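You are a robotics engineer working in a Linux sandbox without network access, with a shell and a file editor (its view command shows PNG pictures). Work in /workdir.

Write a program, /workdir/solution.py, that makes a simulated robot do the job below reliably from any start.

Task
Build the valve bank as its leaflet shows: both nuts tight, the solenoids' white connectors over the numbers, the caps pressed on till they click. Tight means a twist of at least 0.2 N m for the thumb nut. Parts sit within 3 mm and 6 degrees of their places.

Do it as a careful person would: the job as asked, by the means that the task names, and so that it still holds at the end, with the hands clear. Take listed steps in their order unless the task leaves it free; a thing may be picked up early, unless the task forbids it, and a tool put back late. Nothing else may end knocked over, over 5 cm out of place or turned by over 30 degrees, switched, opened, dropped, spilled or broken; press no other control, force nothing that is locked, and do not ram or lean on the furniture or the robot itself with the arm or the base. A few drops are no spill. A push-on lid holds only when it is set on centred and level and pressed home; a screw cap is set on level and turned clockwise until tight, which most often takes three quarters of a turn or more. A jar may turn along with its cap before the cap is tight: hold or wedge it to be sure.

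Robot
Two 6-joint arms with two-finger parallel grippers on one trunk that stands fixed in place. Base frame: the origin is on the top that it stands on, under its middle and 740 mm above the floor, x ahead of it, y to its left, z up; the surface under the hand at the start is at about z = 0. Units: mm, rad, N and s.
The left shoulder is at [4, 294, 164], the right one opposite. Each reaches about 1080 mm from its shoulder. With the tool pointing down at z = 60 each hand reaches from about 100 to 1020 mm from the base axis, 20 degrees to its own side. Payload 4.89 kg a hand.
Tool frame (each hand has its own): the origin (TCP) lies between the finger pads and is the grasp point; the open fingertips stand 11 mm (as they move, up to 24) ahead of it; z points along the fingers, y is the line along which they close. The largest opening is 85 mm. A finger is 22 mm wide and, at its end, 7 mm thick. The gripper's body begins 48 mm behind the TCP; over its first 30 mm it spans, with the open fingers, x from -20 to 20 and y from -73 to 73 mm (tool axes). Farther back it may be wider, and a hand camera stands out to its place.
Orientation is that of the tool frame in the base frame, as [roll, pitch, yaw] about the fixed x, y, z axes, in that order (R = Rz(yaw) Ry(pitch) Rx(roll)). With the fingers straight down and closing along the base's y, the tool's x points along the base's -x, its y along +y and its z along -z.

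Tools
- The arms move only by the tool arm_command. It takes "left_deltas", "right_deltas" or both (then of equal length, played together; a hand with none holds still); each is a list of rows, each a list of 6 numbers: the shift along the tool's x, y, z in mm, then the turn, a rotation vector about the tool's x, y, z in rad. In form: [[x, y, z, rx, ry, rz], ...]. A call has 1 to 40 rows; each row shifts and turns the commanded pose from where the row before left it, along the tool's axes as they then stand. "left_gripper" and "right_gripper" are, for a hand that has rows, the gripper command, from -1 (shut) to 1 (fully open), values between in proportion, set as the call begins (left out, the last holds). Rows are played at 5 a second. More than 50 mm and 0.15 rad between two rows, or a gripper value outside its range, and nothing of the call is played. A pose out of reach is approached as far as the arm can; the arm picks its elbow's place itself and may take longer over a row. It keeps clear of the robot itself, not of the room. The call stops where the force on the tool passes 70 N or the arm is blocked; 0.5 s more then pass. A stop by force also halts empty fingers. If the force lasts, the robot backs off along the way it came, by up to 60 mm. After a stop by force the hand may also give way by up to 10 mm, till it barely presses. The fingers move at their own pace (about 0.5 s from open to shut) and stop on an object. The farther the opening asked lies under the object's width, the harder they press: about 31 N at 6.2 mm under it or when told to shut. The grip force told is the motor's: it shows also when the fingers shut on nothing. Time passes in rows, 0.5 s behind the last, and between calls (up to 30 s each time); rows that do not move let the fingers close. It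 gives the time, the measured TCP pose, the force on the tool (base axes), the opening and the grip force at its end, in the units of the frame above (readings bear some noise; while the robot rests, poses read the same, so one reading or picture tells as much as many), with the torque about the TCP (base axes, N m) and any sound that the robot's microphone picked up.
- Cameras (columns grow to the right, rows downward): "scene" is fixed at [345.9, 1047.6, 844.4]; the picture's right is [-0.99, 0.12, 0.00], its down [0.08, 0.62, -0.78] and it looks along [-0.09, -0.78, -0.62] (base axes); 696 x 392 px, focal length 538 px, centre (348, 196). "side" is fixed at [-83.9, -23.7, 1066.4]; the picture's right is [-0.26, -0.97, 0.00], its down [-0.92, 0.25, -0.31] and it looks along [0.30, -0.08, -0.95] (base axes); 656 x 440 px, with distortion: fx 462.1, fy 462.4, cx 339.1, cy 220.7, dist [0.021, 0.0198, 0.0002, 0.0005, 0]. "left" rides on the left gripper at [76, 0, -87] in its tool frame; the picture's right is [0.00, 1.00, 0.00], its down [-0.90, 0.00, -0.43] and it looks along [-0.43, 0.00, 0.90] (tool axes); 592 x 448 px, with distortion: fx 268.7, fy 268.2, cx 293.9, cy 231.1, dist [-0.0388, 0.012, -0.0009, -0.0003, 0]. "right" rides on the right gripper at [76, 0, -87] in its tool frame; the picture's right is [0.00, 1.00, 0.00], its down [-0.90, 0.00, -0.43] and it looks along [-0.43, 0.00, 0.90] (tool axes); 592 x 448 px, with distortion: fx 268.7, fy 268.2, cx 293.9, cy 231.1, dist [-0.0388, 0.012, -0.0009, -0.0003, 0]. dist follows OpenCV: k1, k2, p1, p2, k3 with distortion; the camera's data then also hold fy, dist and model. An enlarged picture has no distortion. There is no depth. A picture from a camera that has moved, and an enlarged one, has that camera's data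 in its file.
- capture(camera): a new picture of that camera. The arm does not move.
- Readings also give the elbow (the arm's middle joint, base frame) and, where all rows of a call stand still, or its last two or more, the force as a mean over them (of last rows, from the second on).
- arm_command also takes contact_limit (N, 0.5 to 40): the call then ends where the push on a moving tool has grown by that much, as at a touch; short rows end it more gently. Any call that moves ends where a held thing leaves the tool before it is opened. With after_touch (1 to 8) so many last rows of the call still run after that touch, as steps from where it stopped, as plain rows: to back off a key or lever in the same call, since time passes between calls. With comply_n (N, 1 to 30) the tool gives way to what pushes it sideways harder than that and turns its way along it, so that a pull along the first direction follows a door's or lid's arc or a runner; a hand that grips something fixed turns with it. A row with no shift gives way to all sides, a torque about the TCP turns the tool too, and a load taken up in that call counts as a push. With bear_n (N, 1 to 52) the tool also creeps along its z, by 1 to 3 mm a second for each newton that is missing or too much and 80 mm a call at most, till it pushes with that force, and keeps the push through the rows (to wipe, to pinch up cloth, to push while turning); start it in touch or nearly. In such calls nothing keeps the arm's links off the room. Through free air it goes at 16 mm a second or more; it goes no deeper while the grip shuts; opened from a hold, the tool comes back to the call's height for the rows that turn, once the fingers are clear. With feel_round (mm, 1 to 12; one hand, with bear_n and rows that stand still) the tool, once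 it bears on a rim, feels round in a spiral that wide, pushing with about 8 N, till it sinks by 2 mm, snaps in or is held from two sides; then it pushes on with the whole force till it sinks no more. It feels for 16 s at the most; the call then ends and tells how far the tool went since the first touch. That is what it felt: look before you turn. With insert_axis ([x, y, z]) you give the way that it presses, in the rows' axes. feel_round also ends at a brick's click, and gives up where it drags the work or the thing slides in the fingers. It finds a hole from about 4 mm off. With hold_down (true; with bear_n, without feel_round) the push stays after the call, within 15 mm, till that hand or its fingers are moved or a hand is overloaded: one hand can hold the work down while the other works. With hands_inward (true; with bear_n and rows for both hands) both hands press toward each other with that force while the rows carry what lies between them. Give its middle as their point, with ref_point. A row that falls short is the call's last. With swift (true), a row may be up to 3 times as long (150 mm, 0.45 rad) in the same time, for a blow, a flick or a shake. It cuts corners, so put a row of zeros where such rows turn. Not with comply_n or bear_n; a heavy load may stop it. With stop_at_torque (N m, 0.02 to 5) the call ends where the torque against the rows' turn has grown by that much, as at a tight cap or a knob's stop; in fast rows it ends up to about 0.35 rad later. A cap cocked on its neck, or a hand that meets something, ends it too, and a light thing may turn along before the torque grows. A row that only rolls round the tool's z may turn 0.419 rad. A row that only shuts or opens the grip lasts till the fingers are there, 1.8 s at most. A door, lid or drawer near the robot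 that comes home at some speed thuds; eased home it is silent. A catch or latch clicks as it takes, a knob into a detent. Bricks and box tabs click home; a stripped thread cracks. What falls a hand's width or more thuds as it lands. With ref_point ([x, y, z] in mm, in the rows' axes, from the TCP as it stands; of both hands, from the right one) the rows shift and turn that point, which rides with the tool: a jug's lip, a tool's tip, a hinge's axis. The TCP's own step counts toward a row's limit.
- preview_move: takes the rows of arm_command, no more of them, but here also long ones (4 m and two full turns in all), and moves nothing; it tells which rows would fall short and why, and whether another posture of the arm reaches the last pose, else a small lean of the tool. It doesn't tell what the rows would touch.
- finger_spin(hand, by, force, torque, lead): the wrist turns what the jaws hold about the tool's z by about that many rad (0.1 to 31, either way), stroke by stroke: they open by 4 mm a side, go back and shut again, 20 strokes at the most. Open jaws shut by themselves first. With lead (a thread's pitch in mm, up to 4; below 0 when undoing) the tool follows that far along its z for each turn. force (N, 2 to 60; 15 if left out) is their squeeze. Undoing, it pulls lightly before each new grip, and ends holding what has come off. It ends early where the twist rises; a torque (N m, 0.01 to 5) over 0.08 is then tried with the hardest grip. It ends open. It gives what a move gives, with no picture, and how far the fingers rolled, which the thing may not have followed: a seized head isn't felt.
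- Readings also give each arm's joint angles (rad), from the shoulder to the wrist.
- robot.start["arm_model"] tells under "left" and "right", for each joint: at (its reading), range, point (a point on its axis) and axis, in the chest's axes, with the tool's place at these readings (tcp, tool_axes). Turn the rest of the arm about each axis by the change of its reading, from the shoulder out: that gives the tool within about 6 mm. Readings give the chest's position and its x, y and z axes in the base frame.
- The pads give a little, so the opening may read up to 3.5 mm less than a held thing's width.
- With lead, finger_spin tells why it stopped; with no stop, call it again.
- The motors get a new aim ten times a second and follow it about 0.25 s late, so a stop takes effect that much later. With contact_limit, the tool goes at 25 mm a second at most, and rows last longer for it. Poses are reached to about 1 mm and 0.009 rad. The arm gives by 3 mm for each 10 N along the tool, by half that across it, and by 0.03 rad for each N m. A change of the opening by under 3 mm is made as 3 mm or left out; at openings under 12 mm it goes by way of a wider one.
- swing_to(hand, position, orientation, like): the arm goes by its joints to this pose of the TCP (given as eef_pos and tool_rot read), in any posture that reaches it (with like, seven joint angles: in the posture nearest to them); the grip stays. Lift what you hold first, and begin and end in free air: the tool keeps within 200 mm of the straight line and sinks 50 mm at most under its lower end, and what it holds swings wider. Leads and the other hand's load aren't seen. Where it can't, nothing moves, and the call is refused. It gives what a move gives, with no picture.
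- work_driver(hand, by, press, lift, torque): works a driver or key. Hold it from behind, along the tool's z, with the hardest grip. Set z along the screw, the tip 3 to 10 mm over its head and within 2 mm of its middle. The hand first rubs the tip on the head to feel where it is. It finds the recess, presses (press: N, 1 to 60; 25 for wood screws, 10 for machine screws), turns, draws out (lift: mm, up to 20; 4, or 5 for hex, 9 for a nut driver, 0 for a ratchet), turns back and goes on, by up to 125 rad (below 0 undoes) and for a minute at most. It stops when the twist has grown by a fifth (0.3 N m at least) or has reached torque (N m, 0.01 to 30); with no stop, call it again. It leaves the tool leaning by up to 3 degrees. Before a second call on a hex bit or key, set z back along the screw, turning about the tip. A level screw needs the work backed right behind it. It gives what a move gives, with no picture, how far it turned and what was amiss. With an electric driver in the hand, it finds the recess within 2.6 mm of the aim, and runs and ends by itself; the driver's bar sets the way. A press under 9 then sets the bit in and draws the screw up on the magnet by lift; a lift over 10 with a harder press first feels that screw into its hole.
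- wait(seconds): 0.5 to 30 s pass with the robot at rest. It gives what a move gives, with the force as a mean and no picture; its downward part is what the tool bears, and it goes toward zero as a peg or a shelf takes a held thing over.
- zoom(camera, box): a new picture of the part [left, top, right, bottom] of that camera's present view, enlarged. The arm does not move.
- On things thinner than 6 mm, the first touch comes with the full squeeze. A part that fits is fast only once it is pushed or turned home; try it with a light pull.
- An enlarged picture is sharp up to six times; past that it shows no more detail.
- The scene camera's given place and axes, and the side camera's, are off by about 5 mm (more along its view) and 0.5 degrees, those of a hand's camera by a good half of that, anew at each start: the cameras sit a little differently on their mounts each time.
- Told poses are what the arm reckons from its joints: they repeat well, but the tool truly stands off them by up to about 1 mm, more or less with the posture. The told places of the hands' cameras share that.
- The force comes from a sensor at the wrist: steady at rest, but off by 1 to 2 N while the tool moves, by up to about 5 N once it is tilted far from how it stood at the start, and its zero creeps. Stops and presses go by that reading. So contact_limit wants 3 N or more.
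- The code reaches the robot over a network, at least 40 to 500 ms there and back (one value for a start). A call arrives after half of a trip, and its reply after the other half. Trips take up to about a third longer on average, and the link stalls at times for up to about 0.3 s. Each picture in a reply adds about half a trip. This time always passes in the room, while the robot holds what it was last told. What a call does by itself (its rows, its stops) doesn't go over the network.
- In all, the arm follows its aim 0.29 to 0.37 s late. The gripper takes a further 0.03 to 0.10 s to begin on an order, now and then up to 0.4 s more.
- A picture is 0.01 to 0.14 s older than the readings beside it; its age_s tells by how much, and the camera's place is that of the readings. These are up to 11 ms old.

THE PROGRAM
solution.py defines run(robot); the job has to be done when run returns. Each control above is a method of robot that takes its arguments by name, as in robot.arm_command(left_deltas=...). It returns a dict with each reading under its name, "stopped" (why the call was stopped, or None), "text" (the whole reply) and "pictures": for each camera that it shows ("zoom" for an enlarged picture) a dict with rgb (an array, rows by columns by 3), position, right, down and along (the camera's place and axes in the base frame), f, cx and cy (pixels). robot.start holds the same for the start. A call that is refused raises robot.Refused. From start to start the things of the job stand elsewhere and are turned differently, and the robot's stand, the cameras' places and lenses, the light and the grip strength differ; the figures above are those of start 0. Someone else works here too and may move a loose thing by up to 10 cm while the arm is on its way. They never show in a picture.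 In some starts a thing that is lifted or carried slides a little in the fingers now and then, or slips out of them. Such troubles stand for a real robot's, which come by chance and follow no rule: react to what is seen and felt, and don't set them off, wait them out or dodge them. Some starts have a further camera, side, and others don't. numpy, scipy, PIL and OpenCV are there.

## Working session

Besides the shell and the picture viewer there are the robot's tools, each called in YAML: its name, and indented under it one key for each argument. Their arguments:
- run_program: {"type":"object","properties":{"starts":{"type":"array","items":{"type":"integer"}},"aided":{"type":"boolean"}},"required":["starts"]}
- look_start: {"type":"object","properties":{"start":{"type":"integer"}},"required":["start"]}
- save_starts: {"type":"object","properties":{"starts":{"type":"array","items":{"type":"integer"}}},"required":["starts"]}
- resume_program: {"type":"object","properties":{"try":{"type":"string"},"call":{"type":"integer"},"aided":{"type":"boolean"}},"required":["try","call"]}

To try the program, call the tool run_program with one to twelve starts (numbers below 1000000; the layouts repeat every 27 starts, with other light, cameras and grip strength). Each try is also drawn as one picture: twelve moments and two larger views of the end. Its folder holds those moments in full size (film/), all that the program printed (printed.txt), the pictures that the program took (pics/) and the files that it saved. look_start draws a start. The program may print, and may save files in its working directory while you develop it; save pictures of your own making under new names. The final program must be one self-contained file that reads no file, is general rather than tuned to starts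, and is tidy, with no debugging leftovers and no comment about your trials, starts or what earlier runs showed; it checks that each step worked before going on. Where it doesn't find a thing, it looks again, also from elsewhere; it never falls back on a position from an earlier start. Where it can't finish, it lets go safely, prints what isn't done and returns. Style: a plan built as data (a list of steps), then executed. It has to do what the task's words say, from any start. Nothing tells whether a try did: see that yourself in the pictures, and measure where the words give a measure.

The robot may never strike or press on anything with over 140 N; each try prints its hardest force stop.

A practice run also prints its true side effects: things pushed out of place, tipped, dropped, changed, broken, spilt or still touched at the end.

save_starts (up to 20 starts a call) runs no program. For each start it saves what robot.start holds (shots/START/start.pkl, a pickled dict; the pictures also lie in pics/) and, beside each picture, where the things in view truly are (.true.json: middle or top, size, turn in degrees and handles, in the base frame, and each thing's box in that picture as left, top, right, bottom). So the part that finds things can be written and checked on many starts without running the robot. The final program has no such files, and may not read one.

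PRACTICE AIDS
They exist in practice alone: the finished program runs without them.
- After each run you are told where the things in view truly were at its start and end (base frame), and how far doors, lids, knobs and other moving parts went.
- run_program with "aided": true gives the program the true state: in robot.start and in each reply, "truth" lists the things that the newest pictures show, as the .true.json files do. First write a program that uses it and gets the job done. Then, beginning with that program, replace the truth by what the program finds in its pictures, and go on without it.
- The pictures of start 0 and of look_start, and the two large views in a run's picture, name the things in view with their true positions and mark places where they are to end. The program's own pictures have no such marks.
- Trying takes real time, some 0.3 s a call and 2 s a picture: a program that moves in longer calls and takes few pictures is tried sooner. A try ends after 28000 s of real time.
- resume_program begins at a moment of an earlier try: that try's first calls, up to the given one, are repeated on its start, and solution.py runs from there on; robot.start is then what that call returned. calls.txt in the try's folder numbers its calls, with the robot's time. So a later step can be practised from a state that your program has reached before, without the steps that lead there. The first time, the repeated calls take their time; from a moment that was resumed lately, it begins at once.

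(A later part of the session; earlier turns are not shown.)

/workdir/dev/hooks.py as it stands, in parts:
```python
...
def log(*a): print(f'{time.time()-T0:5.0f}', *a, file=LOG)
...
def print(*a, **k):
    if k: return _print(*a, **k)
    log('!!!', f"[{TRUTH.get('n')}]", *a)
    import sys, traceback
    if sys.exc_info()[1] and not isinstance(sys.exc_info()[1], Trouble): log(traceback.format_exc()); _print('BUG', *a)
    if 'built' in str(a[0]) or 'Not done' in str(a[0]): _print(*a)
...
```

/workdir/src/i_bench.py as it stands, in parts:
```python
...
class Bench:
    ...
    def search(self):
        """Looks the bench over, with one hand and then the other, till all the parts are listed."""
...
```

run_program:
  starts: [14,10,18,19,20,21,22,23,24,25,26,2]
  aided: true

```text
start 14: the program ran to its end; ended at 943 s after 582 calls; force stops 0; side effects: none; picture: runs/032_start14/film.png
truly, at the start (base frame, mm): valve cartridge middle [344.0, 143.0, 39.0], turned -88.0 degrees; valve cartridge middle [254.0, 160.0, 39.0], turned -4.0 degrees; valve cartridge middle [91.0, 282.0, 39.0], turned -36.0 degrees; clamp bar middle [169.0, 260.0, 18.0], turned -80.0 degrees; red solenoid middle [188.0, -328.0, 16.0], turned 112.0 degrees; black solenoid middle [47.0, 83.0, 16.0], turned 94.0 degrees; green solenoid middle [253.0, -185.0, 16.0], turned 144.0 degrees; thumb nut middle [4.0, -112.0, 9.0], turned 178.0 degrees; thumb nut middle [214.0, -389.0, 9.0], turned -29.0 degrees; solenoid cap middle [310.0, -409.0, 8.0], turned -109.0 degrees; solenoid cap middle [292.0, 35.0, 8.0], turned -169.0 degrees; solenoid cap middle [341.0, -220.0, 8.0], turned -124.0 degrees; stock carton middle [549.0, -320.0, 50.0], turned -90.0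 degrees; stock carton middle [549.0, -500.0, 65.0], turned -90.0 degrees; valve bank leaflet middle [478.0, -3.0, 133.0], turned -90.0 degrees; stock carton middle [549.0, 314.0, 45.0], turned -91.0 degrees
truly, at the end (base frame, mm): valve cartridge middle [204.0, -3.0, 61.0], turned -36.0 degrees; valve cartridge middle [204.0, 49.0, 61.0], turned -124.0 degrees; valve cartridge middle [204.0, -55.0, 61.0], turned -20.0 degrees; clamp bar middle [203.0, -2.0, 54.0], turned 90.0 degrees; red solenoid middle [198.0, 48.0, 74.0], turned -91.0 degrees; black solenoid middle [197.0, -3.0, 74.0], turned -90.0 degrees; green solenoid middle [198.0, -55.0, 74.0], turned -90.0 degrees; thumb nut middle [204.0, -103.0, 67.0], turned -169.0 degrees; thumb nut middle [204.0, 97.0, 67.0], turned 132.0 degrees; solenoid cap middle [204.0, 49.0, 99.0], turned -109.0 degrees; solenoid cap middle [204.0, -3.0, 99.0], turned -124.0 degrees; solenoid cap middle [204.0, -55.0, 100.0], turned -169.0 degrees
The valve bank is built.

start 10: the program ran to its end; ended at 1196 s after 663 calls; force stops 0; side effects: none; picture: runs/032_start10/film.png
truly, at the start (base frame, mm): valve cartridge middle [397.0, 261.0, 39.0], turned 147.0 degrees; valve cartridge middle [362.0, 177.0, 39.0], turned 173.0 degrees; valve cartridge middle [63.0, 291.0, 39.0], turned 53.0 degrees; clamp bar middle [241.0, 271.0, 18.0], turned -96.0 degrees; red solenoid middle [361.0, -121.0, 16.0], turned -130.0 degrees; black solenoid middle [119.0, -70.0, 16.0], turned -170.0 degrees; green solenoid middle [241.0, -430.0, 16.0], turned -54.0 degrees; thumb nut middle [288.0, -342.0, 9.0], turned -77.0 degrees; thumb nut middle [350.0, -272.0, 9.0], turned -91.0 degrees; solenoid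 cap middle [120.0, -7.0, 8.0], turned -131.0 degrees; solenoid cap middle [216.0, -192.0, 8.0], turned 139.0 degrees; solenoid cap middle [169.0, -493.0, 8.0], turned -126.0 degrees; stock carton middle [599.0, -320.0, 50.0], turned -90.0 degrees; stock carton middle [599.0, -500.0, 65.0], turned -90.0 degrees; valve bank leaflet middle [528.0, -3.0, 133.0], turned -90.0 degrees; cartridge rack middle [327.0, 297.0, 10.0], turned -90.0 degrees
truly, at the end (base frame, mm): valve cartridge middle [254.0, -3.0, 61.0], turned 178.0 degrees; valve cartridge middle [254.0, 49.0, 61.0], turned 98.0 degrees; valve cartridge middle [254.0, -55.0, 61.0], turned 55.0 degrees; clamp bar middle [254.0, -4.0, 54.0], turned -90.0 degrees; red solenoid middle [248.0, 48.0, 74.0], turned -90.0 degrees; black solenoid middle [248.0, -3.0, 74.0], turned -90.0 degrees; green solenoid middle [248.0, -55.0, 74.0], turned -90.0 degrees; thumb nut middle [254.0, -103.0, 67.0], turned -165.0 degrees; thumb nut middle [254.0, 97.0, 67.0], turned -50.0 degrees; solenoid cap middle [254.0, -3.0, 99.0], turned -176.0 degrees; solenoid cap middle [254.0, 49.0, 100.0], turned 159.0 degrees; solenoid cap middle [254.0, -55.0, 100.0], turned -53.0 degrees
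The valve bank is built.

start 18: the program ran to its end; ended at 909 s after 628 calls; force stops 12, the hardest at 70 N; side effects: none; picture: runs/032_start18/film.png
truly, at the start (base frame, mm): valve cartridge middle [398.0, 214.0, 39.0], turned -117.0 degrees; valve cartridge middle [331.0, 39.0, 39.0], turned -7.0 degrees; valve cartridge middle [224.0, 469.0, 39.0], turned -43.0 degrees; clamp bar middle [180.0, 313.0, 18.0], turned -100.0 degrees; red solenoid middle [189.0, -231.0, 16.0], turned 53.0 degrees; black solenoid middle [152.0, 27.0, 16.0], turned -53.0 degrees; green solenoid middle [264.0, -423.0, 16.0], turned -6.0 degrees; thumb nut middle [242.0, -338.0, 9.0], turned 68.0 degrees; thumb nut middle [329.0, -378.0, 9.0], turned -125.0 degrees; solenoid cap middle [364.0, -148.0, 8.0], turned 98.0 degrees; solenoid cap middle [111.0, -124.0, 8.0], turned -37.0 degrees; solenoid cap middle [352.0, -247.0, 8.0], turned -9.0 degrees; valve bank leaflet middle [533.0, 0.0, 133.0], turned -90.0 degrees; stock carton middle [599.0, -320.0, 50.0], turned -90.0 degrees; stock carton middle [599.0, 314.0, 45.0], turned -91.0 degrees; cartridge rack middle [327.0, 297.0, 10.0], turned -90.0 degrees
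truly, at the end (base frame, mm): valve cartridge middle [254.0, -3.0, 61.0], turned -72.0 degrees; valve cartridge middle [254.0, 49.0, 61.0], turned -127.0 degrees; valve cartridge middle [254.0, -55.0, 61.0], turned -73.0 degrees; clamp bar middle [253.0, -3.0, 54.0], turned -90.0 degrees; red solenoid middle [189.0, -231.0, 16.0], turned 53.0 degrees; black solenoid middle [152.0, 27.0, 16.0], turned -53.0 degrees; green solenoid middle [264.0, -423.0, 16.0], turned -6.0 degrees; thumb nut middle [254.0, -103.0, 73.0], turned -44.0 degrees; thumb nut middle [254.0, 97.0, 67.0], turned -84.0 degrees; solenoid cap middle [364.0, -148.0, 8.0], turned 98.0 degrees; solenoid cap middle [111.0, -124.0, 8.0], turned -37.0 degrees; solenoid cap middle [352.0, -247.0, 8.0], turned -9.0 degrees
Not done: thumb nut onto stud 2, thumb nut 2 tight, red solenoid onto station 1, black solenoid onto station 2, green solenoid onto station 3, cap onto station 1, cap onto station 2, cap onto station 3.

start 19: the program ran to its end; ended at 888 s after 578 calls; force stops 0; side effects: none; picture: runs/032_start19/film.png
truly, at the start (base frame, mm): valve cartridge middle [347.0, 132.0, 39.0], turned 35.0 degrees; valve cartridge middle [138.0, 65.0, 39.0], turned 59.0 degrees; valve cartridge middle [183.0, 156.0, 39.0], turned -61.0 degrees; clamp bar middle [256.0, 277.0, 18.0], turned -89.0 degrees; red solenoid middle [225.0, -536.0, 16.0], turned -74.0 degrees; black solenoid middle [360.0, -59.0, 16.0], turned 79.0 degrees; green solenoid middle [374.0, -462.0, 16.0], turned -22.0 degrees; thumb nut middle [149.0, -278.0, 9.0], turned -76.0 degrees; thumb nut middle [112.0, -141.0, 9.0], turned -161.0 degrees; solenoid cap middle [397.0, 67.0, 8.0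], turned 96.0 degrees; solenoid cap middle [194.0, -409.0, 8.0], turned 155.0 degrees; solenoid cap middle [265.0, -395.0, 8.0], turned 169.0 degrees; stock carton middle [599.0, 314.0, 45.0], turned -91.0 degrees; stock carton middle [599.0, 494.0, 60.0], turned -90.0 degrees; stock carton middle [599.0, -320.0, 50.0], turned -90.0 degrees; valve bank leaflet middle [528.0, -3.0, 133.0], turned -90.0 degrees
truly, at the end (base frame, mm): valve cartridge middle [254.0, -3.0, 61.0], turned 51.0 degrees; valve cartridge middle [254.0, 49.0, 61.0], turned -61.0 degrees; valve cartridge middle [254.0, -55.0, 61.0], turned -59.0 degrees; clamp bar middle [253.0, -4.0, 54.0], turned -90.0 degrees; red solenoid middle [248.0, 49.0, 74.0], turned -90.0 degrees; black solenoid middle [248.0, -4.0, 74.0], turned -90.0 degrees; green solenoid middle [247.0, -55.0, 74.0], turned -90.0 degrees; thumb nut middle [254.0, -103.0, 67.0], turned 131.0 degrees; thumb nut middle [254.0, 97.0, 67.0], turned -30.0 degrees; solenoid cap middle [254.0, 49.0, 99.0], turned -174.0 degrees; solenoid cap middle [254.0, -55.0, 99.0], turned -130.0 degrees; solenoid cap middle [254.0, -3.0, 100.0], turned 169.0 degrees
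The valve bank is built.

start 20: the program ran to its end; ended at 1113 s after 753 calls; force stops 0; side effects: vb coil green on the floor; picture: runs/032_start20/film.png
truly, at the start (base frame, mm): valve cartridge middle [98.0, 214.0, 39.0], turned 6.0 degrees; valve cartridge middle [345.0, 67.0, 39.0], turned -161.0 degrees; valve cartridge middle [335.0, -76.0, 39.0], turned 47.0 degrees; clamp bar middle [233.0, 301.0, 18.0], turned -92.0 degrees; red solenoid middle [274.0, -353.0, 16.0], turned 128.0 degrees; black solenoid middle [25.0, -279.0, 16.0], turned 24.0 degrees; green solenoid middle [108.0, -93.0, 16.0], turned 176.0 degrees; thumb nut middle [387.0, -368.0, 9.0], turned 71.0 degrees; thumb nut middle [346.0, -214.0, 9.0], turned -100.0 degrees; solenoid cap middle [296.0, -208.0, 8.0], turned 132.0 degrees; solenoid cap middle [178.0, -217.0, 8.0], turned 142.0 degrees; solenoid cap middle [391.0, -38.0, 8.0], turned -133.0 degrees; stock carton middle [599.0, 314.0, 45.0], turned -91.0 degrees; stock carton middle [599.0, 494.0, 60.0], turned -90.0 degrees; valve bank leaflet middle [522.0, -6.0, 133.0], turned -88.0 degrees; cartridge rack middle [327.0, 297.0, 10.0], turned -90.0 degrees
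truly, at the end (base frame, mm): valve cartridge middle [254.0, 49.0, 61.0], turned -111.0 degrees; valve cartridge middle [254.0, -3.0, 61.0], turned -142.0 degrees; valve cartridge middle [254.0, -55.0, 61.0], turned 59.0 degrees; clamp bar middle [253.0, -4.0, 54.0], turned -90.0 degrees; red solenoid middle [248.0, 48.0, 74.0], turned -90.0 degrees; black solenoid middle [248.0, -3.0, 74.0], turned -90.0 degrees; green solenoid middle [-474.0, -512.0, -725.0], turned -91.0 degrees; thumb nut middle [254.0, -103.0, 67.0], turned 157.0 degrees; thumb nut middle [254.0, 97.0, 67.0], turned -54.0 degrees; solenoid cap middle [296.0, -208.0, 8.0], turned 132.0 degrees; solenoid cap middle [178.0, -217.0, 8.0], turned 142.0 degrees; solenoid cap middle [391.0, -38.0, 8.0], turned -133.0 degrees
Not done: green solenoid onto station 3, cap onto station 1, cap onto station 2, cap onto station 3.

start 21: the program ran to its end; ended at 1015 s after 566 calls; force stops 0; side effects: none; picture: runs/032_start21/film.png
truly, at the start (base frame, mm): valve cartridge middle [399.0, 157.0, 39.0], turned 121.0 degrees; valve cartridge middle [248.0, 120.0, 11.0], turned 18.0 degrees; valve cartridge middle [356.0, -8.0, 39.0], turned 44.0 degrees; clamp bar middle [192.0, 231.0, 18.0], turned -118.0 degrees; red solenoid middle [308.0, -476.0, 16.0], turned -174.0 degrees; black solenoid middle [356.0, -84.0, 16.0], turned -117.0 degrees; green solenoid middle [402.0, -460.0, 16.0], turned -7.0 degrees; thumb nut middle [170.0, -500.0, 9.0], turned -66.0 degrees; thumb nut middle [350.0, -215.0, 9.0], turned -3.0 degrees; solenoid cap middle [101.0, -87.0, 8.0], turned 51.0 degrees; solenoid cap middle [413.0, -347.0, 8.0], turned 36.0 degrees; solenoid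 cap middle [227.0, -521.0, 8.0], turned -31.0 degrees; stock carton middle [599.0, 214.0, 45.0], turned -91.0 degrees; valve bank leaflet middle [528.0, -103.0, 133.0], turned -90.0 degrees; stock carton middle [599.0, 394.0, 60.0], turned -90.0 degrees; cartridge rack middle [327.0, 197.0, 10.0], turned -90.0 degrees
truly, at the end (base frame, mm): valve cartridge middle [254.0, -103.0, 61.0], turned 166.0 degrees; valve cartridge middle [254.0, -155.0, 61.0], turned -71.0 degrees; valve cartridge middle [254.0, -50.0, 61.0], turned -57.0 degrees; clamp bar middle [254.0, -103.0, 54.0], turned -90.0 degrees; red solenoid middle [248.0, -51.0, 74.0], turned -90.0 degrees; black solenoid middle [248.0, -103.0, 74.0], turned -90.0 degrees; green solenoid middle [249.0, -156.0, 74.0], turned -90.0 degrees; thumb nut middle [254.0, -203.0, 67.0], turned 54.0 degrees; thumb nut middle [254.0, -3.0, 67.0], turned 39.0 degrees; solenoid cap middle [254.0, -50.0, 99.0], turned -24.0 degrees; solenoid cap middle [254.0, -103.0, 100.0], turned 80.0 degrees; solenoid cap middle [254.0, -155.0, 100.0], turned 75.0 degrees
The valve bank is built.

start 22: the program ran to its end; ended at 1140 s after 710 calls; force stops 0; side effects: none; picture: runs/032_start22/film.png
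truly, at the start (base frame, mm): valve cartridge middle [71.0, 166.0, 39.0], turned -72.0 degrees; valve cartridge middle [407.0, 291.0, 39.0], turned 7.0 degrees; valve cartridge middle [342.0, 118.0, 39.0], turned -42.0 degrees; clamp bar middle [240.0, 219.0, 18.0], turned -90.0 degrees; red solenoid middle [393.0, -272.0, 16.0], turned 3.0 degrees; black solenoid middle [362.0, -162.0, 16.0], turned -86.0 degrees; green solenoid middle [375.0, -370.0, 16.0], turned -111.0 degrees; thumb nut middle [246.0, -430.0, 9.0], turned -100.0 degrees; solenoid cap middle [431.0, -331.0, 8.0], turned 138.0 degrees; solenoid cap middle [370.0, 10.0, 8.0], turned -122.0 degrees; solenoid cap middle [199.0, -262.0, 8.0], turned 129.0 degrees; valve bank leaflet middle [532.0, -58.0, 133.0], turned -90.0 degrees; stock carton middle [599.0, 264.0, 45.0], turned -91.0 degrees; stock carton middle [599.0, -370.0, 50.0], turned -90.0 degrees; stock carton middle [599.0, -550.0, 65.0], turned -90.0 degrees; cartridge rack middle [327.0, 247.0, 10.0], turned -90.0 degrees
truly, at the end (base frame, mm): valve cartridge middle [254.0, -1.0, 61.0], turned -12.0 degrees; valve cartridge middle [254.0, -105.0, 61.0], turned 57.0 degrees; valve cartridge middle [254.0, -53.0, 61.0], turned -25.0 degrees; clamp bar middle [253.0, -53.0, 54.0], turned -90.0 degrees; red solenoid middle [248.0, -2.0, 74.0], turned -90.0 degrees; black solenoid middle [248.0, -53.0, 74.0], turned -90.0 degrees; green solenoid middle [248.0, -104.0, 74.0], turned -90.0 degrees; thumb nut middle [254.0, 47.0, 67.0], turned 14.0 degrees; thumb nut middle [254.0, -153.0, 67.0], turned -169.0 degrees; solenoid cap middle [255.0, -105.0, 100.0], turned 48.0 degrees; solenoid cap middle [254.0, -53.0, 100.0],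 turned -122.0 degrees; solenoid cap middle [254.0, -1.0, 99.0], turned 128.0 degrees
The valve bank is built.

start 23: the program ran to its end; ended at 823 s after 596 calls; force stops 0; side effects: none; picture: runs/032_start23/film.png
truly, at the start (base frame, mm): valve cartridge middle [427.0, 166.0, 39.0], turned 82.0 degrees; valve cartridge middle [377.0, -3.0, 39.0], turned -108.0 degrees; valve cartridge middle [259.0, 345.0, 39.0], turned -110.0 degrees; clamp bar middle [105.0, 182.0, 18.0], turned -126.0 degrees; red solenoid middle [436.0, -571.0, 16.0], turned -174.0 degrees; black solenoid middle [352.0, -77.0, 16.0], turned -54.0 degrees; green solenoid middle [408.0, -377.0, 16.0], turned -41.0 degrees; thumb nut middle [328.0, -478.0, 9.0], turned 8.0 degrees; thumb nut middle [224.0, -513.0, 9.0], turned 48.0 degrees; solenoid cap middle [434.0, -502.0, 8.0], turned -34.0 degrees; solenoid cap middle [360.0, -241.0, 8.0], turned 31.0 degrees; solenoid cap middle [297.0, -326.0, 8.0], turned 3.0 degrees; stock carton middle [599.0, -420.0, 50.0], turned -89.0 degrees; valve bank leaflet middle [528.0, -103.0, 133.0], turned -90.0 degrees; stock carton middle [599.0, -600.0, 65.0], turned -90.0 degrees; stock carton middle [599.0, 214.0, 45.0], turned -91.0 degrees
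truly, at the end (base frame, mm): valve cartridge middle [254.0, -155.0, 61.0], turned 160.0 degrees; valve cartridge middle [254.0, -103.0, 61.0], turned -63.0 degrees; valve cartridge middle [254.0, -51.0, 61.0], turned 116.0 degrees; clamp bar middle [254.0, -103.0, 54.0], turned -90.0 degrees; red solenoid middle [248.0, -51.0, 74.0], turned -90.0 degrees; black solenoid middle [248.0, -103.0, 74.0], turned -90.0 degrees; green solenoid middle [248.0, -155.0, 74.0], turned -91.0 degrees; thumb nut middle [254.0, -3.0, 67.0], turned 55.0 degrees; thumb nut middle [254.0, -203.0, 67.0], turned 175.0 degrees; solenoid cap middle [254.0, -155.0, 100.0], turned 26.0 degrees; solenoid cap middle [254.0, -51.0, 100.0], turned -148.0 degrees; solenoid cap middle [254.0, -103.0, 99.0], turned 12.0 degrees
The valve bank is built.

start 24: the program ran to its end; ended at 1470 s after 868 calls; force stops 4, the hardest at 70 N; side effects: none; picture: runs/032_start24/film.png
truly, at the start (base frame, mm): valve cartridge middle [341.0, 19.0, 39.0], turned -142.0 degrees; valve cartridge middle [297.0, -51.0, 45.0], turned -38.0 degrees; valve cartridge middle [397.0, 1.0, 39.0], turned 155.0 degrees; clamp bar middle [183.0, 171.0, 18.0], turned -87.0 degrees; red solenoid middle [204.0, -402.0, 16.0], turned -20.0 degrees; black solenoid middle [270.0, -377.0, 16.0], turned -48.0 degrees; green solenoid middle [363.0, -90.0, 16.0], turned 124.0 degrees; thumb nut middle [167.0, -489.0, 9.0], turned -91.0 degrees; thumb nut middle [141.0, -145.0, 9.0], turned -77.0 degrees; solenoid cap middle [403.0, -522.0, 8.0], turned -179.0 degrees; solenoid cap middle [97.0, -91.0, 8.0], turned -175.0 degrees; solenoid cap middle [260.0, -489.0, 8.0], turned -103.0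 degrees; stock carton middle [599.0, 214.0, 45.0], turned -91.0 degrees; valve bank leaflet middle [528.0, -103.0, 133.0], turned -90.0 degrees; stock carton middle [599.0, 394.0, 60.0], turned -90.0 degrees; cartridge rack middle [327.0, 197.0, 10.0], turned -90.0 degrees
truly, at the end (base frame, mm): valve cartridge middle [254.0, -51.0, 61.0], turned 38.0 degrees; valve cartridge middle [254.0, -155.0, 61.0], turned 37.0 degrees; valve cartridge middle [254.0, -103.0, 61.0], turned -139.0 degrees; clamp bar middle [253.0, -104.0, 54.0], turned -90.0 degrees; red solenoid middle [248.0, -52.0, 74.0], turned -89.0 degrees; black solenoid middle [247.0, -103.0, 74.0], turned -90.0 degrees; green solenoid middle [247.0, -154.0, 74.0], turned -90.0 degrees; thumb nut middle [254.0, -3.0, 67.0], turned -104.0 degrees; thumb nut middle [254.0, -203.0, 67.0], turned 48.0 degrees; solenoid cap middle [254.0, -103.0, 100.0], turned -133.0 degrees; solenoid cap middle [254.0, -51.0, 100.0], turned 34.0 degrees; solenoid cap middle [254.0, -155.0, 99.0], turned 13.0 degrees
The valve bank is built.

start 25: the program ran to its end; ended at 970 s after 584 calls; force stops 0; side effects: none; picture: runs/032_start25/film.png
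truly, at the start (base frame, mm): valve cartridge middle [376.0, 45.0, 11.0], turned 46.0 degrees; valve cartridge middle [118.0, 23.0, 39.0], turned -6.0 degrees; valve cartridge middle [153.0, 79.0, 39.0], turned -55.0 degrees; clamp bar middle [229.0, 268.0, 18.0], turned -96.0 degrees; red solenoid middle [325.0, -503.0, 16.0], turned 147.0 degrees; black solenoid middle [320.0, -303.0, 16.0], turned -114.0 degrees; green solenoid middle [420.0, -380.0, 16.0], turned -59.0 degrees; thumb nut middle [327.0, -244.0, 9.0], turned -73.0 degrees; thumb nut middle [339.0, -390.0, 9.0], turned 49.0 degrees; solenoid cap middle [374.0, 14.0, 8.0], turned 64.0 degrees; solenoid cap middle [390.0, -154.0, 8.0], turned -44.0 degrees; solenoid cap middle [80.0, -188.0, 8.0], turned -95.0 degrees; valve bank leaflet middle [528.0, -53.0, 133.0], turned -90.0 degrees; stock carton middle [599.0, -370.0, 50.0], turned -90.0 degrees; stock carton middle [599.0, 264.0, 45.0], turned -91.0 degrees; stock carton middle [599.0, 444.0, 60.0], turned -90.0 degrees
truly, at the end (base frame, mm): valve cartridge middle [253.0, -105.0, 61.0], turned -100.0 degrees; valve cartridge middle [254.0, -53.0, 61.0], turned -111.0 degrees; valve cartridge middle [254.0, -1.0, 61.0], turned -175.0 degrees; clamp bar middle [254.0, -52.0, 54.0], turned -90.0 degrees; red solenoid middle [248.0, -1.0, 74.0], turned -90.0 degrees; black solenoid middle [249.0, -52.0, 74.0], turned -90.0 degrees; green solenoid middle [248.0, -105.0, 74.0], turned -90.0 degrees; thumb nut middle [254.0, 47.0, 67.0], turned -29.0 degrees; thumb nut middle [254.0, -153.0, 67.0], turned 56.0 degrees; solenoid cap middle [254.0, -1.0, 99.0], turned 64.0 degrees; solenoid cap middle [254.0, -53.0, 100.0], turned 1.0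 degrees; solenoid cap middle [253.0, -105.0, 99.0], turned -96.0 degrees
The valve bank is built.

start 26: the program ran to its end; ended at 836 s after 589 calls; force stops 0; side effects: none; picture: runs/032_start26/film.png
truly, at the start (base frame, mm): valve cartridge middle [419.0, 275.0, 39.0], turned -10.0 degrees; valve cartridge middle [93.0, 68.0, 39.0], turned -14.0 degrees; valve cartridge middle [389.0, 13.0, 39.0], turned 19.0 degrees; clamp bar middle [250.0, 326.0, 18.0], turned -87.0 degrees; red solenoid middle [339.0, -150.0, 16.0], turned 10.0 degrees; black solenoid middle [369.0, -458.0, 16.0], turned 147.0 degrees; green solenoid middle [193.0, -278.0, 16.0], turned 49.0 degrees; thumb nut middle [272.0, -267.0, 9.0], turned -71.0 degrees; thumb nut middle [304.0, -343.0, 9.0], turned -81.0 degrees; solenoid cap middle [154.0, -127.0, 8.0], turned 18.0 degrees; solenoid cap middle [368.0, -317.0, 8.0], turned -69.0 degrees; solenoid cap middle [169.0, -199.0, 8.0], turned 32.0 degrees; valve bank leaflet middle [534.0, -2.0, 133.0], turned -88.0 degrees; stock carton middle [599.0, 314.0, 45.0], turned -91.0 degrees; stock carton middle [599.0, -320.0, 50.0], turned -89.0 degrees; cartridge rack middle [327.0, 297.0, 10.0], turned -90.0 degrees
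truly, at the end (base frame, mm): valve cartridge middle [254.0, -55.0, 61.0], turned 37.0 degrees; valve cartridge middle [254.0, -3.0, 61.0], turned -10.0 degrees; valve cartridge middle [254.0, 49.0, 61.0], turned -41.0 degrees; clamp bar middle [254.0, -4.0, 54.0], turned -90.0 degrees; red solenoid middle [248.0, 49.0, 74.0], turned -89.0 degrees; black solenoid middle [248.0, -4.0, 74.0], turned -90.0 degrees; green solenoid middle [248.0, -56.0, 74.0], turned -90.0 degrees; thumb nut middle [254.0, 97.0, 67.0], turned -32.0 degrees; thumb nut middle [254.0, -103.0, 67.0], turned -164.0 degrees; solenoid cap middle [254.0, -55.0, 99.0], turned 19.0 degrees; solenoid cap middle [254.0, 49.0, 99.0], turned 140.0 degrees; solenoid cap middle [254.0, -3.0, 99.0], turned 17.0 degrees
The valve bank is built.

start 2: the program ran to its end; ended at 945 s after 600 calls; force stops 0; side effects: none; picture: runs/032_start2/film.png
truly, at the start (base frame, mm): valve cartridge middle [61.0, 153.0, 39.0], turned -86.0 degrees; valve cartridge middle [405.0, 198.0, 39.0], turned 59.0 degrees; valve cartridge middle [366.0, 76.0, 11.0], turned 134.0 degrees; clamp bar middle [223.0, 337.0, 18.0], turned -82.0 degrees; red solenoid middle [123.0, -92.0, 16.0], turned -27.0 degrees; black solenoid middle [271.0, -392.0, 16.0], turned -27.0 degrees; green solenoid middle [277.0, -182.0, 16.0], turned -135.0 degrees; thumb nut middle [196.0, -455.0, 9.0], turned -158.0 degrees; thumb nut middle [406.0, -264.0, 9.0], turned 28.0 degrees; solenoid cap middle [174.0, -219.0, 8.0], turned 15.0 degrees; solenoid cap middle [382.0, -344.0, 8.0], turned -146.0 degrees; solenoid cap middle [62.0, -163.0, 8.0], turned 153.0 degrees; stock carton middle [599.0, 314.0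, 45.0], turned -91.0 degrees; valve bank leaflet middle [569.0, -5.0, 133.0], turned -91.0 degrees; stock carton middle [599.0, -320.0, 50.0], turned -90.0 degrees; cartridge rack middle [327.0, 297.0, 10.0], turned -90.0 degrees
truly, at the end (base frame, mm): valve cartridge middle [254.0, -3.0, 61.0], turned 87.0 degrees; valve cartridge middle [254.0, -56.0, 61.0], turned 101.0 degrees; clamp bar middle [254.0, -4.0, 54.0], turned -90.0 degrees; red solenoid middle [248.0, 49.0, 74.0], turned -90.0 degrees; black solenoid middle [247.0, -4.0, 74.0], turned -90.0 degrees; green solenoid middle [248.0, -55.0, 74.0], turned -90.0 degrees; thumb nut middle [254.0, -103.0, 67.0], turned -27.0 degrees; thumb nut middle [254.0, 97.0, 67.0], turned 120.0 degrees; solenoid cap middle [254.0, 49.0, 99.0], turned 16.0 degrees; solenoid cap middle [254.0, -56.0, 99.0], turned -147.0 degrees; solenoid cap middle [254.0, -3.0, 99.0], turned 153.0 degrees
The valve bank is built.
```

```bash
cd /workdir
for r in runs/032_start*; do echo "## $r $(grep -c DONE $r/log.txt) $(tail -1 $r/log.txt | cut -c1-6)"; grep '!!!' $r/log.txt | grep -v "is built" | sed -E 's/the (left|right) arm was stopped: stopped in row [0-9]+ \((left|right) hand\)://; s/; the commanded pose.*//' | cut -c1-130 | uniq -c -f3 | head -8; done
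```

```text
## runs/032_start10 14  1476 
      1   536 !!! [277] thumb nut onto stud 2: the fingers missed the thumb nut
      3   799 !!! [370] red solenoid onto station 1:  the held thing left the tool
      1  1075 !!! [491] green solenoid onto station 3: the green solenoid has slid in the fingers
## runs/032_start14 14  1316 
      1   315 !!! [160] clamp bar over the stems: the clamp bar has slid in the fingers
      1   326 !!! [165] clamp bar over the stems: something is in the way where the clamp bar was to stand
      1   329 !!! [166] clamp bar over the stems: there is no room to set the clamp bar down
## runs/032_start18 6  1183 
      1   489 !!! [294] thumb nut onto stud 2: the thumb nut has not caught its thread
      1   491 !!! [295] thumb nut onto stud 2:  the force on the tool passed its limit at 70 N (the readings are from after the stop)
      1   531 !!! [314] thumb nut onto stud 2:  the held thing left the tool
      1   568 !!! [332] thumb nut onto stud 2:  the force on the tool passed its limit at 70 N (the readings are from after the stop)
      1   569 !!! [333] thumb nut onto stud 2:  the held thing left the tool
      1   607 !!! [353] thumb nut onto stud 2:  the force on the tool passed its limit at 70 N (the readings are from after the stop)
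      1   608 !!! [354] thumb nut onto stud 2:  the held thing left the tool
      1   650 !!! [374] thumb nut onto stud 2:  the force on the tool passed its limit at 70 N (the readings are from after the stop)
## runs/032_start19 14  1238 
      1   630 !!! [317] red solenoid onto station 1: neither hand can get at a red solenoid
## runs/032_start2 14  1281 
      1   979 !!! [451] green solenoid onto station 3: the green solenoid is no longer where it was seen
## runs/032_start20 10  1467 
      1   723 !!! [382] black solenoid onto station 2: the black solenoid has slid in the fingers
      2   832 !!! [435] green solenoid onto station 3:  the held thing left the tool
      5   997 !!! [511] green solenoid onto station 3: no green solenoid is to be seen
      1  1467 !!! [753] Not done: green solenoid onto station 3, cap onto station 1, cap onto station 2, cap onto station 3.
## runs/032_start21 14  1284 
## runs/032_start22 14  1580 
      3   323 !!! [145] cartridge into bore 3: the cartridge does not go onto its seat
      1   508 !!! [275] clamp bar over the stems:  the held thing left the tool
      1   558 !!! [297] clamp bar over the stems: the clamp bar has slid in the fingers
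      1   890 !!! [413] thumb nut onto stud 2:  the held thing left the tool
## runs/032_start23 14  1141 
## runs/032_start24 14  2034 
      2   327 !!! [158] clamp bar over the stems:  the held thing left the tool
      1   442 !!! [240] thumb nut onto stud 1: the thumb nut does not go onto its seat
      1   472 !!! [259] thumb nut onto stud 1:  the force on the tool passed its limit at 70 N (the readings are from after the stop)
      1   541 !!! [291] thumb nut onto stud 1: the thumb nut does not go onto its seat
      1   543 !!! [292] thumb nut onto stud 1:  the held thing left the tool
      1   590 !!! [314] thumb nut onto stud 1:  the force on the tool passed its limit at 70 N (the readings are from after the stop)
      1   592 !!! [315] thumb nut onto stud 1:  the held thing left the tool
      1   684 !!! [353] thumb nut onto stud 1: the thumb nut does not go onto its seat
## runs/032_start25 14  1302 
## runs/032_start26 14  1117 
      1   436 !!! [252] thumb nut onto stud 2:  the held thing left the tool
      1   641 !!! [345] red solenoid onto station 1: the red solenoid has slid in the fingers
      1  1030 !!! [539] cap onto station 3: the cap has slid in the fingers
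```

```bash
cd /workdir; sh() { awk -v a=$2 -v b=$3 '$1>=a && $1<=b' runs/032_start$1/log.txt | sed -E 's/stopped in row ([0-9]+) \((left|right) hand\)/r\1/; s/the (left|right) arm was stopped//; s/; the commanded.*//; s/\(the readings are from after the stop\)//' | cut -c1-${4:-165}; }; sh 18 455 575; echo; sh 24 420 475
```

```text
  462 [284] gauge049 w 25.1 still 0.97 of 76 med 0.03 slide [ 0.2 -0.4] -0.2 s 0.92 true [-0.  -0.7 -0. ] -112.0 1
  463 [285] manifold050 [254.15  -2.49   0.  ] [-0.41 -0.15  0.  ] s 0.81 148
  470 [290]    left 11.0 tcp [ 254.5 -102.1  106.7] F [0.5, 0.4, -1.3] Tz -0.01 w 25.1 g 38.6 q5 2.54
  472   [291] r3: TOUCH 
  474 [292]    left 0.1 tcp [ 254.1 -102.1   95.9] F [-0.6, 1.5, 4.9] Tz 0.02 w 25.1 g 39.0 q5 2.54
  487 [293]    started tcp [ 253.5 -102.5   94.7] F [-0.2, 1.6, 4.2] Tz 0.04 w 24.8 g 38.9 q5 -2.78
  489 !!! [294] thumb nut onto stud 2: the thumb nut has not caught its thread
  491   [295] r3: the force on the tool passed its limit at 70 N  
  491 !!! [295] thumb nut onto stud 2: : r3: the force on the tool passed its limit at 70 N 
  503 id 51 brass [247. -98.] -> ('thumb nut', array([ 255.2, -103.4,   74.3]), 0, 0, 1.36)
  514 id 52 brass [ 228. -104.] -> ('thumb nut', array([ 253.9, -102.6,   74.3]), 0, 0, 1.18)
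  521 [308] near053 left thumb nut w 25 lean 0.00  [ 254.1 -103.2   65.3] fit [ 0.2 -0.5] s 0.94 dz 0.0 true [-0.1  0.2 -1.3] -51.0 0
  529 [313] gripped054 w 25.1 g 38.7 fit [ 0. -0.] s 0.91 off [-0.2  0.   0.1] slide [-0.3  0.5] -0.1 s 0.92 true [-0.1  0.  -1.3] -51.0 0
  531   [314] r4: the held thing left the tool 
  531 !!! [314] thumb nut onto stud 2: : r4: the held thing left the tool
  542 id 55 brass [247. -98.] -> ('thumb nut', array([ 255.4, -103.2,   74.3]), 0, 0, 1.34)
  552 id 56 brass [ 229. -104.] -> ('thumb nut', array([ 254.2, -102.8,   74.3]), 0, 0, 1.2)
  559 [327] near057 left thumb nut w 25 lean 0.00  [ 253.9 -103.1   65.3] fit [-0.3 -0.2] s 0.90 dz 0.0 true [ 0.1  0.1 -1.3] -45.0 0
  566 [331] gripped058 w 24.4 g 38.8 fit [ 0.1 -0. ] s 0.90 off [-0.1  0.   0.2] slide [-0.3  0.5] -0.3 s 0.90 true [-0.   0.  -1.3] -45.0 0
  568   [332] r3: the force on the tool passed its limit at 70 N  
  568 !!! [332] thumb nut onto stud 2: : r3: the force on the tool passed its limit at 70 N 
  569   [333] r4: the held thing left the tool 
  569 !!! [333] thumb nut onto stud 2: : r4: the held thing left the tool

  420 [233]    left 11.1 tcp [254.1  -5.  107.4] F [-0.1, 0.1, -0.1] Tz -0.01 w 24.4 g 23.8 q5 -2.56
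  421   [234] r2: TOUCH 
  424 [236]    left 10.2 tcp [253.8  -5.  106.7] F [-0.4, -0.4, 4.3] Tz 0.01 w 0.0 g 19.5 q5 -2.56
  439 [238]    left 10.1 tcp [255.5  -4.1 106.6] F [-0.4, 0.0, 3.7] Tz -0.02 w 0.0 g 19.5 q5 -2.56
  442 [240]    left 10.1 tcp [255.5  -3.9 106.6] F [-0.2, -0.1, 3.2] Tz -0.02 w 0.0 g 19.6 q5 -2.56
  442 !!! [240] thumb nut onto stud 1: the thumb nut does not go onto its seat
  452 id 50 brass [246. -10.] -> ('thumb nut', array([254.7,  -3.9,  74.3]), 0, 0, 1.18)
  461 id 51 brass [229.  -2.] -> ('thumb nut', array([254.2,  -3.4,  74.3]), 0, 0, 1.16)
  466 [253] near052 right thumb nut w 25 lean 0.00  [254.   -2.9  65.3] fit [-0.1  0.5] s 0.78 dz 0.0 true [-0.  -0.1 -0.3] 36.0 0
  471 [258] gripped053 w 25.2 g 23.2 fit [-0.1  1. ] s 0.90 off [-0.6 -1.   0.4] slide [ 0.4 -0.6] -0.5 s 0.91 true [ 0.1 -0.3 -0.3] 37.0 0
  472   [259] r3: the force on the tool passed its limit at 70 N  
  472 !!! [259] thumb nut onto stud 1: : r3: the force on the tool passed its limit at 70 N 
```

```bash
cd /workdir; sed -n '/^29[2-5]\b/p' runs/032_start18/calls.txt | cut -c1-260; ls runs/032_start18 | grep -v pkl; grep -h -A1 -B1 " started" runs/03[02]_start*/log.txt | grep -v "^--" | sed -E 's/stopped in row ([0-9]+) \((left|right) hand\)/r\1/' | awk '/started/{s=$0; getline; print $3,$4}' | sort | uniq -c; grep -h -E " started| pulled" runs/03[02]_start*/log.txt | sed -E 's/.*(started|pulled) tcp \[ *[-0-9.]+ +[-0-9.]+ +([0-9.]+) *\] F \[[^,]*,[^,]*, ([-0-9.]+)\].*/\1 \2 \3/' | awk '/started/{z=$2;f=$3} /pulled/{printf "%.1f/%.0f>%.0f ", $2-z,f,$3}'
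```

```text
292 431.3 s arm_command
293 439.3 s arm_command
294 440.9 s arm_command
295 442.1 s arm_command
calls.txt
film
film.png
log.txt
pics
printed.txt
solution.py
      1 [294] thumb
     41 r4: TOUCH
0.0/3>-1 0.0/3>-1 0.0/5>-0 0.0/5>0 0.0/3>-1 0.0/5>-1 0.1/4>0 0.0/4>-1 0.0/3>-1 0.0/5>-0 0.0/6>0 0.0/4>-1 0.0/3>-0 0.0/6>-0 0.0/4>1 0.0/4>-0 0.0/4>-0 0.0/4>-0 0.0/6>0 0.0/4>0 0.0/3>-1 0.0/3>-1 0.0/3>-0 0.0/2>-0 0.0/5>-1 0.0/6>-1 0.0/3>-0 0.0/2>-0 0.0/6>-0 0.0/5>0 0.1/4>0 0.0/5>-0 0.0/3>-1 0.0/4>-1 0.0/4>-0 0.0/4>-0 0.0/1>0 0.0/5>1 0.0/2>0 0.0/6>0 0.0/4>0 
```

```bash
cd /workdir; cat > dev/sh.sh <<'E'
#!/bin/bash
# sh.sh RUN_startN from to [width]
awk -v a=$2 -v b=$3 '$1>=a && $1<=b' /workdir/runs/$1/log.txt | sed -E 's/stopped in row ([0-9]+) \((left|right) hand\)/r\1/; s/the (left|right) arm was stopped//; s/; the commanded.*//; s/\(the readings are from after the stop\)//; s/array//; s/  +/ /g' | cut -c1-${4:-150}
E
chmod +x dev/sh.sh; dev/sh.sh 032_start22 285 400 | grep -v -E "TOUCH|manifold"; echo; dev/sh.sh 032_start20 810 900; echo; dev/sh.sh 032_start24 600 1150 110 | grep -E '!!!|DONE|heard|crack|near'
```

```text
 289 [139] left 33.5 tcp [ 254.5 -106.2 109.6] F [0.2, 0.5, -0.4] Tz 0.01 w 11.6 g 37.1 q5 -0.92
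 293 [141] left 17.5 tcp [ 254.4 -105.9 93.6] F [-2.1, 3.8, 1.1] Tz 0.01 w 11.6 g 37.1 q5 -0.93
 319 [143] left 4.0 tcp [ 253.5 -104. 80.5] F [-0.1, 1.5, 3.8] Tz 0.0 w 11.6 g 37.0 q5 -0.93
 323 [145] left 4.0 tcp [ 253.6 -104. 80.5] F [0.2, 0.7, 1.1] Tz 0.0 w 11.6 g 37.1 q5 -0.93
 323 !!! [145] cartridge into bore 3: the cartridge does not go onto its seat
 345 id 30 brass [146. 169.] -> ('cartridge', ([145.6, 169.1, 37.9]), 0, 0, 1.72)
 348 [160] near031 right cartridge w 12 lean 0.00 [145.7 168.6 0. ] fit [ 0.2 -0.4] s 0.86 dz 0.0 true [-0.7 0.4 1.1] -34.0 0
 352 [165] gripped032 w 11.6 g 37.1 fit [ 0.2 -0.2] s 0.84 off [-0.5 -0.2 0.2] slide [ 0.4 -0.5] -0.4 s 0.84 true [-1. 0.5 1.2] -34.0 0
 361 [170] gauge033 w 11.6 still 0.62 of 79 med 0.35 slide [ 0.4 -0.5] 0.1 s 0.51 true [-0.8 -0.4 -3.7] 55.0 0
 365 [176] left 33.2 tcp [ 253.6 -105.4 109.7] F [0.0, -0.1, -0.3] Tz 0.02 w 11.6 g 36.8 q5 -0.91
 369 [179] left 3.8 tcp [ 254. -105.4 80.6] F [-0.4, 0.2, 4.2] Tz 0.02 w 11.6 g 36.4 q5 -0.92
 374 [180] r5: it sank and bears again, or is held from two sides 
 374 [180] left 4.3 tcp [ 252.7 -104.9 80.8] F [1.0, 0.5, 1.1] Tz 0.01 w 11.6 g 37.0 q5 -0.93
 377 [182] left 4.0 tcp [ 252.9 -104.8 80.8] F [-0.4, -0.2, 3.7] Tz 0.01 w 11.6 g 36.6 q5 -0.93
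 377 !!! [182] cartridge into bore 3: the cartridge does not go onto its seat
 391 id 35 brass [145. 169.] -> ('cartridge', ([144.5, 169.2, 37.9]), 0, 0, 1.72)
 394 [197] near036 right cartridge w 12 lean 0.00 [144.7 169.1 0. ] fit [ 0.1 -0.1] s 0.85 dz 0.0 true [-0.7 -0.1 1.1] -34.0 0
 397 [201] gripped037 w 11.6 g 37.2 fit [ 0.2 -0.1] s 0.89 off [ 0.7 -0.1 0.4] slide [ 0.4 -0.7] -0.5 s 0.87 true [-0.9 -0.2 1.2] -34.0 0

 816 id 72 green [100. -99.] -> ('green solenoid', ([107.4, -93.2, 16. ]), 0, 176, 1.06)
 818 [426] mouth073 green solenoid facing 0.94 contrast 0.11 true [ 0.6 0.2 -0. ] 176.0 0
 823 [428] near074 left green solenoid w 46 lean 0.00 [106.9 -99.2 0. ] fit [-0.1 -0. ] s 0.82 dz -0.0 true [ 0.7 0.2 -0. ] 176.0 0
 830 [434] gripped075 w 46.0 g 24.6 fit [-0.3 0.1] s 0.80 off [-0.2 -0.1 -0.2] slide [-0.4 0.9] 0.9 s 0.87 true [1. 0.4 0. ] 176.0 0
 832 [435] r6: the held thing left the tool 
 832 !!! [435] green solenoid onto station 3: : r6: the held thing left the tool
 841 id 76 green [ 12. -152.] -> ('green solenoid', ([ 18.9, -144.7, 15. ]), 90, -142, 1.31)
 850 id 77 green [ 15. -148.] -> ('green solenoid', ([ 18.6, -142.6, 15. ]), 90, -7, 1.3)
 857 [446] near078 left green solenoid w 46 lean 0.17 relay [ 22.9 -159.6 15. ] fit [ 0.5 -0.3] s 0.90 dz -0.0 true [-0. -0.1 -0. ] -174.0 90
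 866 [452] gripped079 w 46.0 g 24.5 fit [ 0.2 -0. ] s 0.91 off [0.3 0.1 0.9] slide [-0.5 0.9] 0.9 s 0.95 true [ 0.2 -0.4 0. ] -148.0 90
 870 [453] r6: the held thing left the tool 
 870 !!! [453] green solenoid onto station 3: : r6: the held thing left the tool
 876 [455] thud

 628 [328] near066 right thumb nut w 25 lean 0.00 [254.1 -2.9 65.3] fit [0.6 0.1] s 0.79 dz 0.0 true [-0.1 -0.
 684 !!! [353] thumb nut onto stud 1: the thumb nut does not go onto its seat
 686 !!! [354] thumb nut onto stud 1: : r3: the held thing left the tool
 720 [367] near072 right thumb nut w 25 lean 0.00 [254.1 -2.7 65.3] fit [-0.1 0.7] s 0.85 dz 0.0 true [-0.1 -0
 732 !!! [373] thumb nut onto stud 1: : r3: the force on the tool passed its limit at 70 N 
 734 !!! [374] thumb nut onto stud 1: : r3: the held thing left the tool
 772 [387] near076 right thumb nut w 25 lean 0.00 [254.1 -2.8 65.3] fit [0.5 0.4] s 0.81 dz 0.0 true [-0.1 -0.
 786 !!! [394] thumb nut onto stud 1: : r3: the force on the tool passed its limit at 70 N 
 788 !!! [395] thumb nut onto stud 1: : r4: the held thing left the tool
 829 [409] near080 right thumb nut w 25 lean 0.52 relay [ 166.2 -488. 0. ] fit [0.2 0. ] s 0.85 dz 0.0 true [ 
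 879 [431] near083 right thumb nut w 25 lean 0.00 [ 343.7 -303.2 0. ] fit [-0.6 0.2] s 0.88 dz 0.0 true [ 2.3 
 948 [449] === DONE thumb nut onto stud 1 t 739.0
 1100 [496] === DONE thumb nut 1 tight t 839.0
 1117 [503] near089 right thumb nut w 25 lean 0.17 relay [223.3 136.8 12.4] fit [0.4 0.3] s 0.71 dz 0.0 true [
```

```bash
cd /workdir; cat > tmp/d1.py <<'E'
import re,glob,numpy as np
out=[]
for f in sorted(glob.glob('runs/02[3-9]_*/log.txt')+glob.glob('runs/03[02]_*/log.txt')):
    L=open(f).read().split('\n'); near=None
    for k,l in enumerate(L):
        m=re.search(r'near\d+ (left|right) (.*?) w (\d+) lean ([\d.]+).*?\[ *([-\d.]+) +([-\d.]+)',l)
        if m: near=m; g=None
        if '!!!' in l and 'left the tool' in l and near:
            row=re.search(r'row (\d+)',l).group(1)
            for x in L[k+1:k+12]:
                m=re.search(r"-> \('%s', array\(\[ *([-\d.]+), *([-\d.]+), *([-\d.]+) *\]\), (\d+)"%near.group(2),x)
                if m: break
            d=np.hypot(float(m.group(1))-float(near.group(5)),float(m.group(2))-float(near.group(6))) if m else -1
            if abs(float(near.group(5))-254)>1.5: out.append((near.group(2).split()[-1],near.group(3),f'r{row}:{d:.0f}/{m and m.group(4)}'))
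for key in sorted({o[:2] for o in out}): print(key,' '.join(o[2] for o in out if o[:2]==key))
E
python3 tmp/d1.py; dev/sh.sh 032_start19 600 700 | head -12; dev/sh.sh 032_start14 312 420 | head -14
```

```text
('bar', '36') r7:214/0 r5:3/0 r5:36/0 r4:3/0 r5:1/0 r1:274/0 r5:6/0 r5:6/0
('cap', '19') r5:114/90
('cartridge', '12') r6:73/101 r6:79/101 r6:76/101 r4:55/101 r4:316/0 r6:79/101 r6:74/101 r5:-1/None r6:44/80
('nut', '25') r4:16/0 r5:30/49 r6:31/0 r5:3/0
('solenoid', '30') r5:2/0 r6:127/90 r5:33/0 r6:21/0
('solenoid', '46') r6:-1/None r6:38/0 r5:14/0 r6:99/90 r6:-1/None
 605 [308] r3: the torque grew by the amount asked 
 605 [308] stroke r3: the torque tcp [ 253.8 -102.8 90.9] F [0.2, -0.5, 0.2] Tz -0.22 w 24.8 g 35.2 q5 1.88
 613 [312] r3: the torque grew by the amount asked 
 613 [312] check r3: the torque tcp [ 253.7 -102.9 90.8] F [-0.1, 0.2, -0.1] Tz -0.23 w 25.2 g 36.2 q5 2.62
 617 [313] wrench None tcp [ 253.8 -102.8 90.7] F [0.8, 0.4, 0.3] Tz 0.27 w 24.5 g 35.4 q5 2.27
 621 [314] wrench None tcp [ 253.9 -102.7 90.7] F [0.0, 0.5, 1.4] Tz 0.38 w 24.8 g 35.8 q5 1.92
 625 [317] confirm048 [ 0.08 -0.87 1. ] yaw 0.0 s 0.85 156 true [ 0.4 -0.8 0.3] 131.0 0
 625 [317] === DONE thumb nut 2 tight t 520.2
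 630 !!! [317] red solenoid onto station 1: neither hand can get at a red solenoid
 644 id 49 tan [328. 288.] -> ('rack', ([327.4, 298.8, 10. ]), 0, 90, 1.06)
 646 id 50 tan [258. 242.] -> ('bar rest', ([256.5, 278.3, 7. ]), 0, 91, 0.96)
 648 id 51 brass [ 194. -405.] -> ('cap', ([ 193.6, -407.3, 7.5]), 0, 0, 1.24)
 315 [160] gauge034 w 35.9 still 0.10 of 60 med 1.02 slide [-1.2 -1.3] 3.3 s 0.18 true [ 0.2 0.4 -1.6] -90.0 18
 315 !!! [160] clamp bar over the stems: the clamp bar has slid in the fingers
 326 [165] r21: TOUCH 
 326 !!! [165] clamp bar over the stems: something is in the way where the clamp bar was to stand
 329 !!! [166] clamp bar over the stems: there is no room to set the clamp bar down
 342 [171] r6: TOUCH 
 349 id 35 blue [344. 270.] -> ('clamp bar', ([344.6, 270.7, 4. ]), 0, 90, 1.51)
 351 id 36 tan [276. 298.] -> ('rack', ([275.9, 297.2, 10. ]), 0, 90, 1.22)
 352 id 37 tan [169. 261.] -> ('bar rest', ([168.7, 259.2, 7. ]), 0, 100, 1.09)
 354 id 38 brass [ 216. -388.] -> ('thumb nut', ([ 215.5, -389.2, 9. ]), 0, 0, 1.37)
 356 id 39 brass [ 4. -113.] -> ('thumb nut', ([ 3.7, -113.3, 9. ]), 0, 0, 1.4)
 359 id 40 brass [ 341. -216.] -> ('cap', ([ 341.2, -219. , 7.5]), 0, 0, 1.19)
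 360 id 41 brass [292. 36.] -> ('cap', ([292. , 35. , 7.5]), 0, 0, 1.25)
 362 id 42 red [ 179. -337.] -> ('red solenoid', ([ 188.4, -328. , 16. ]), 0, 112, 1.37)
```

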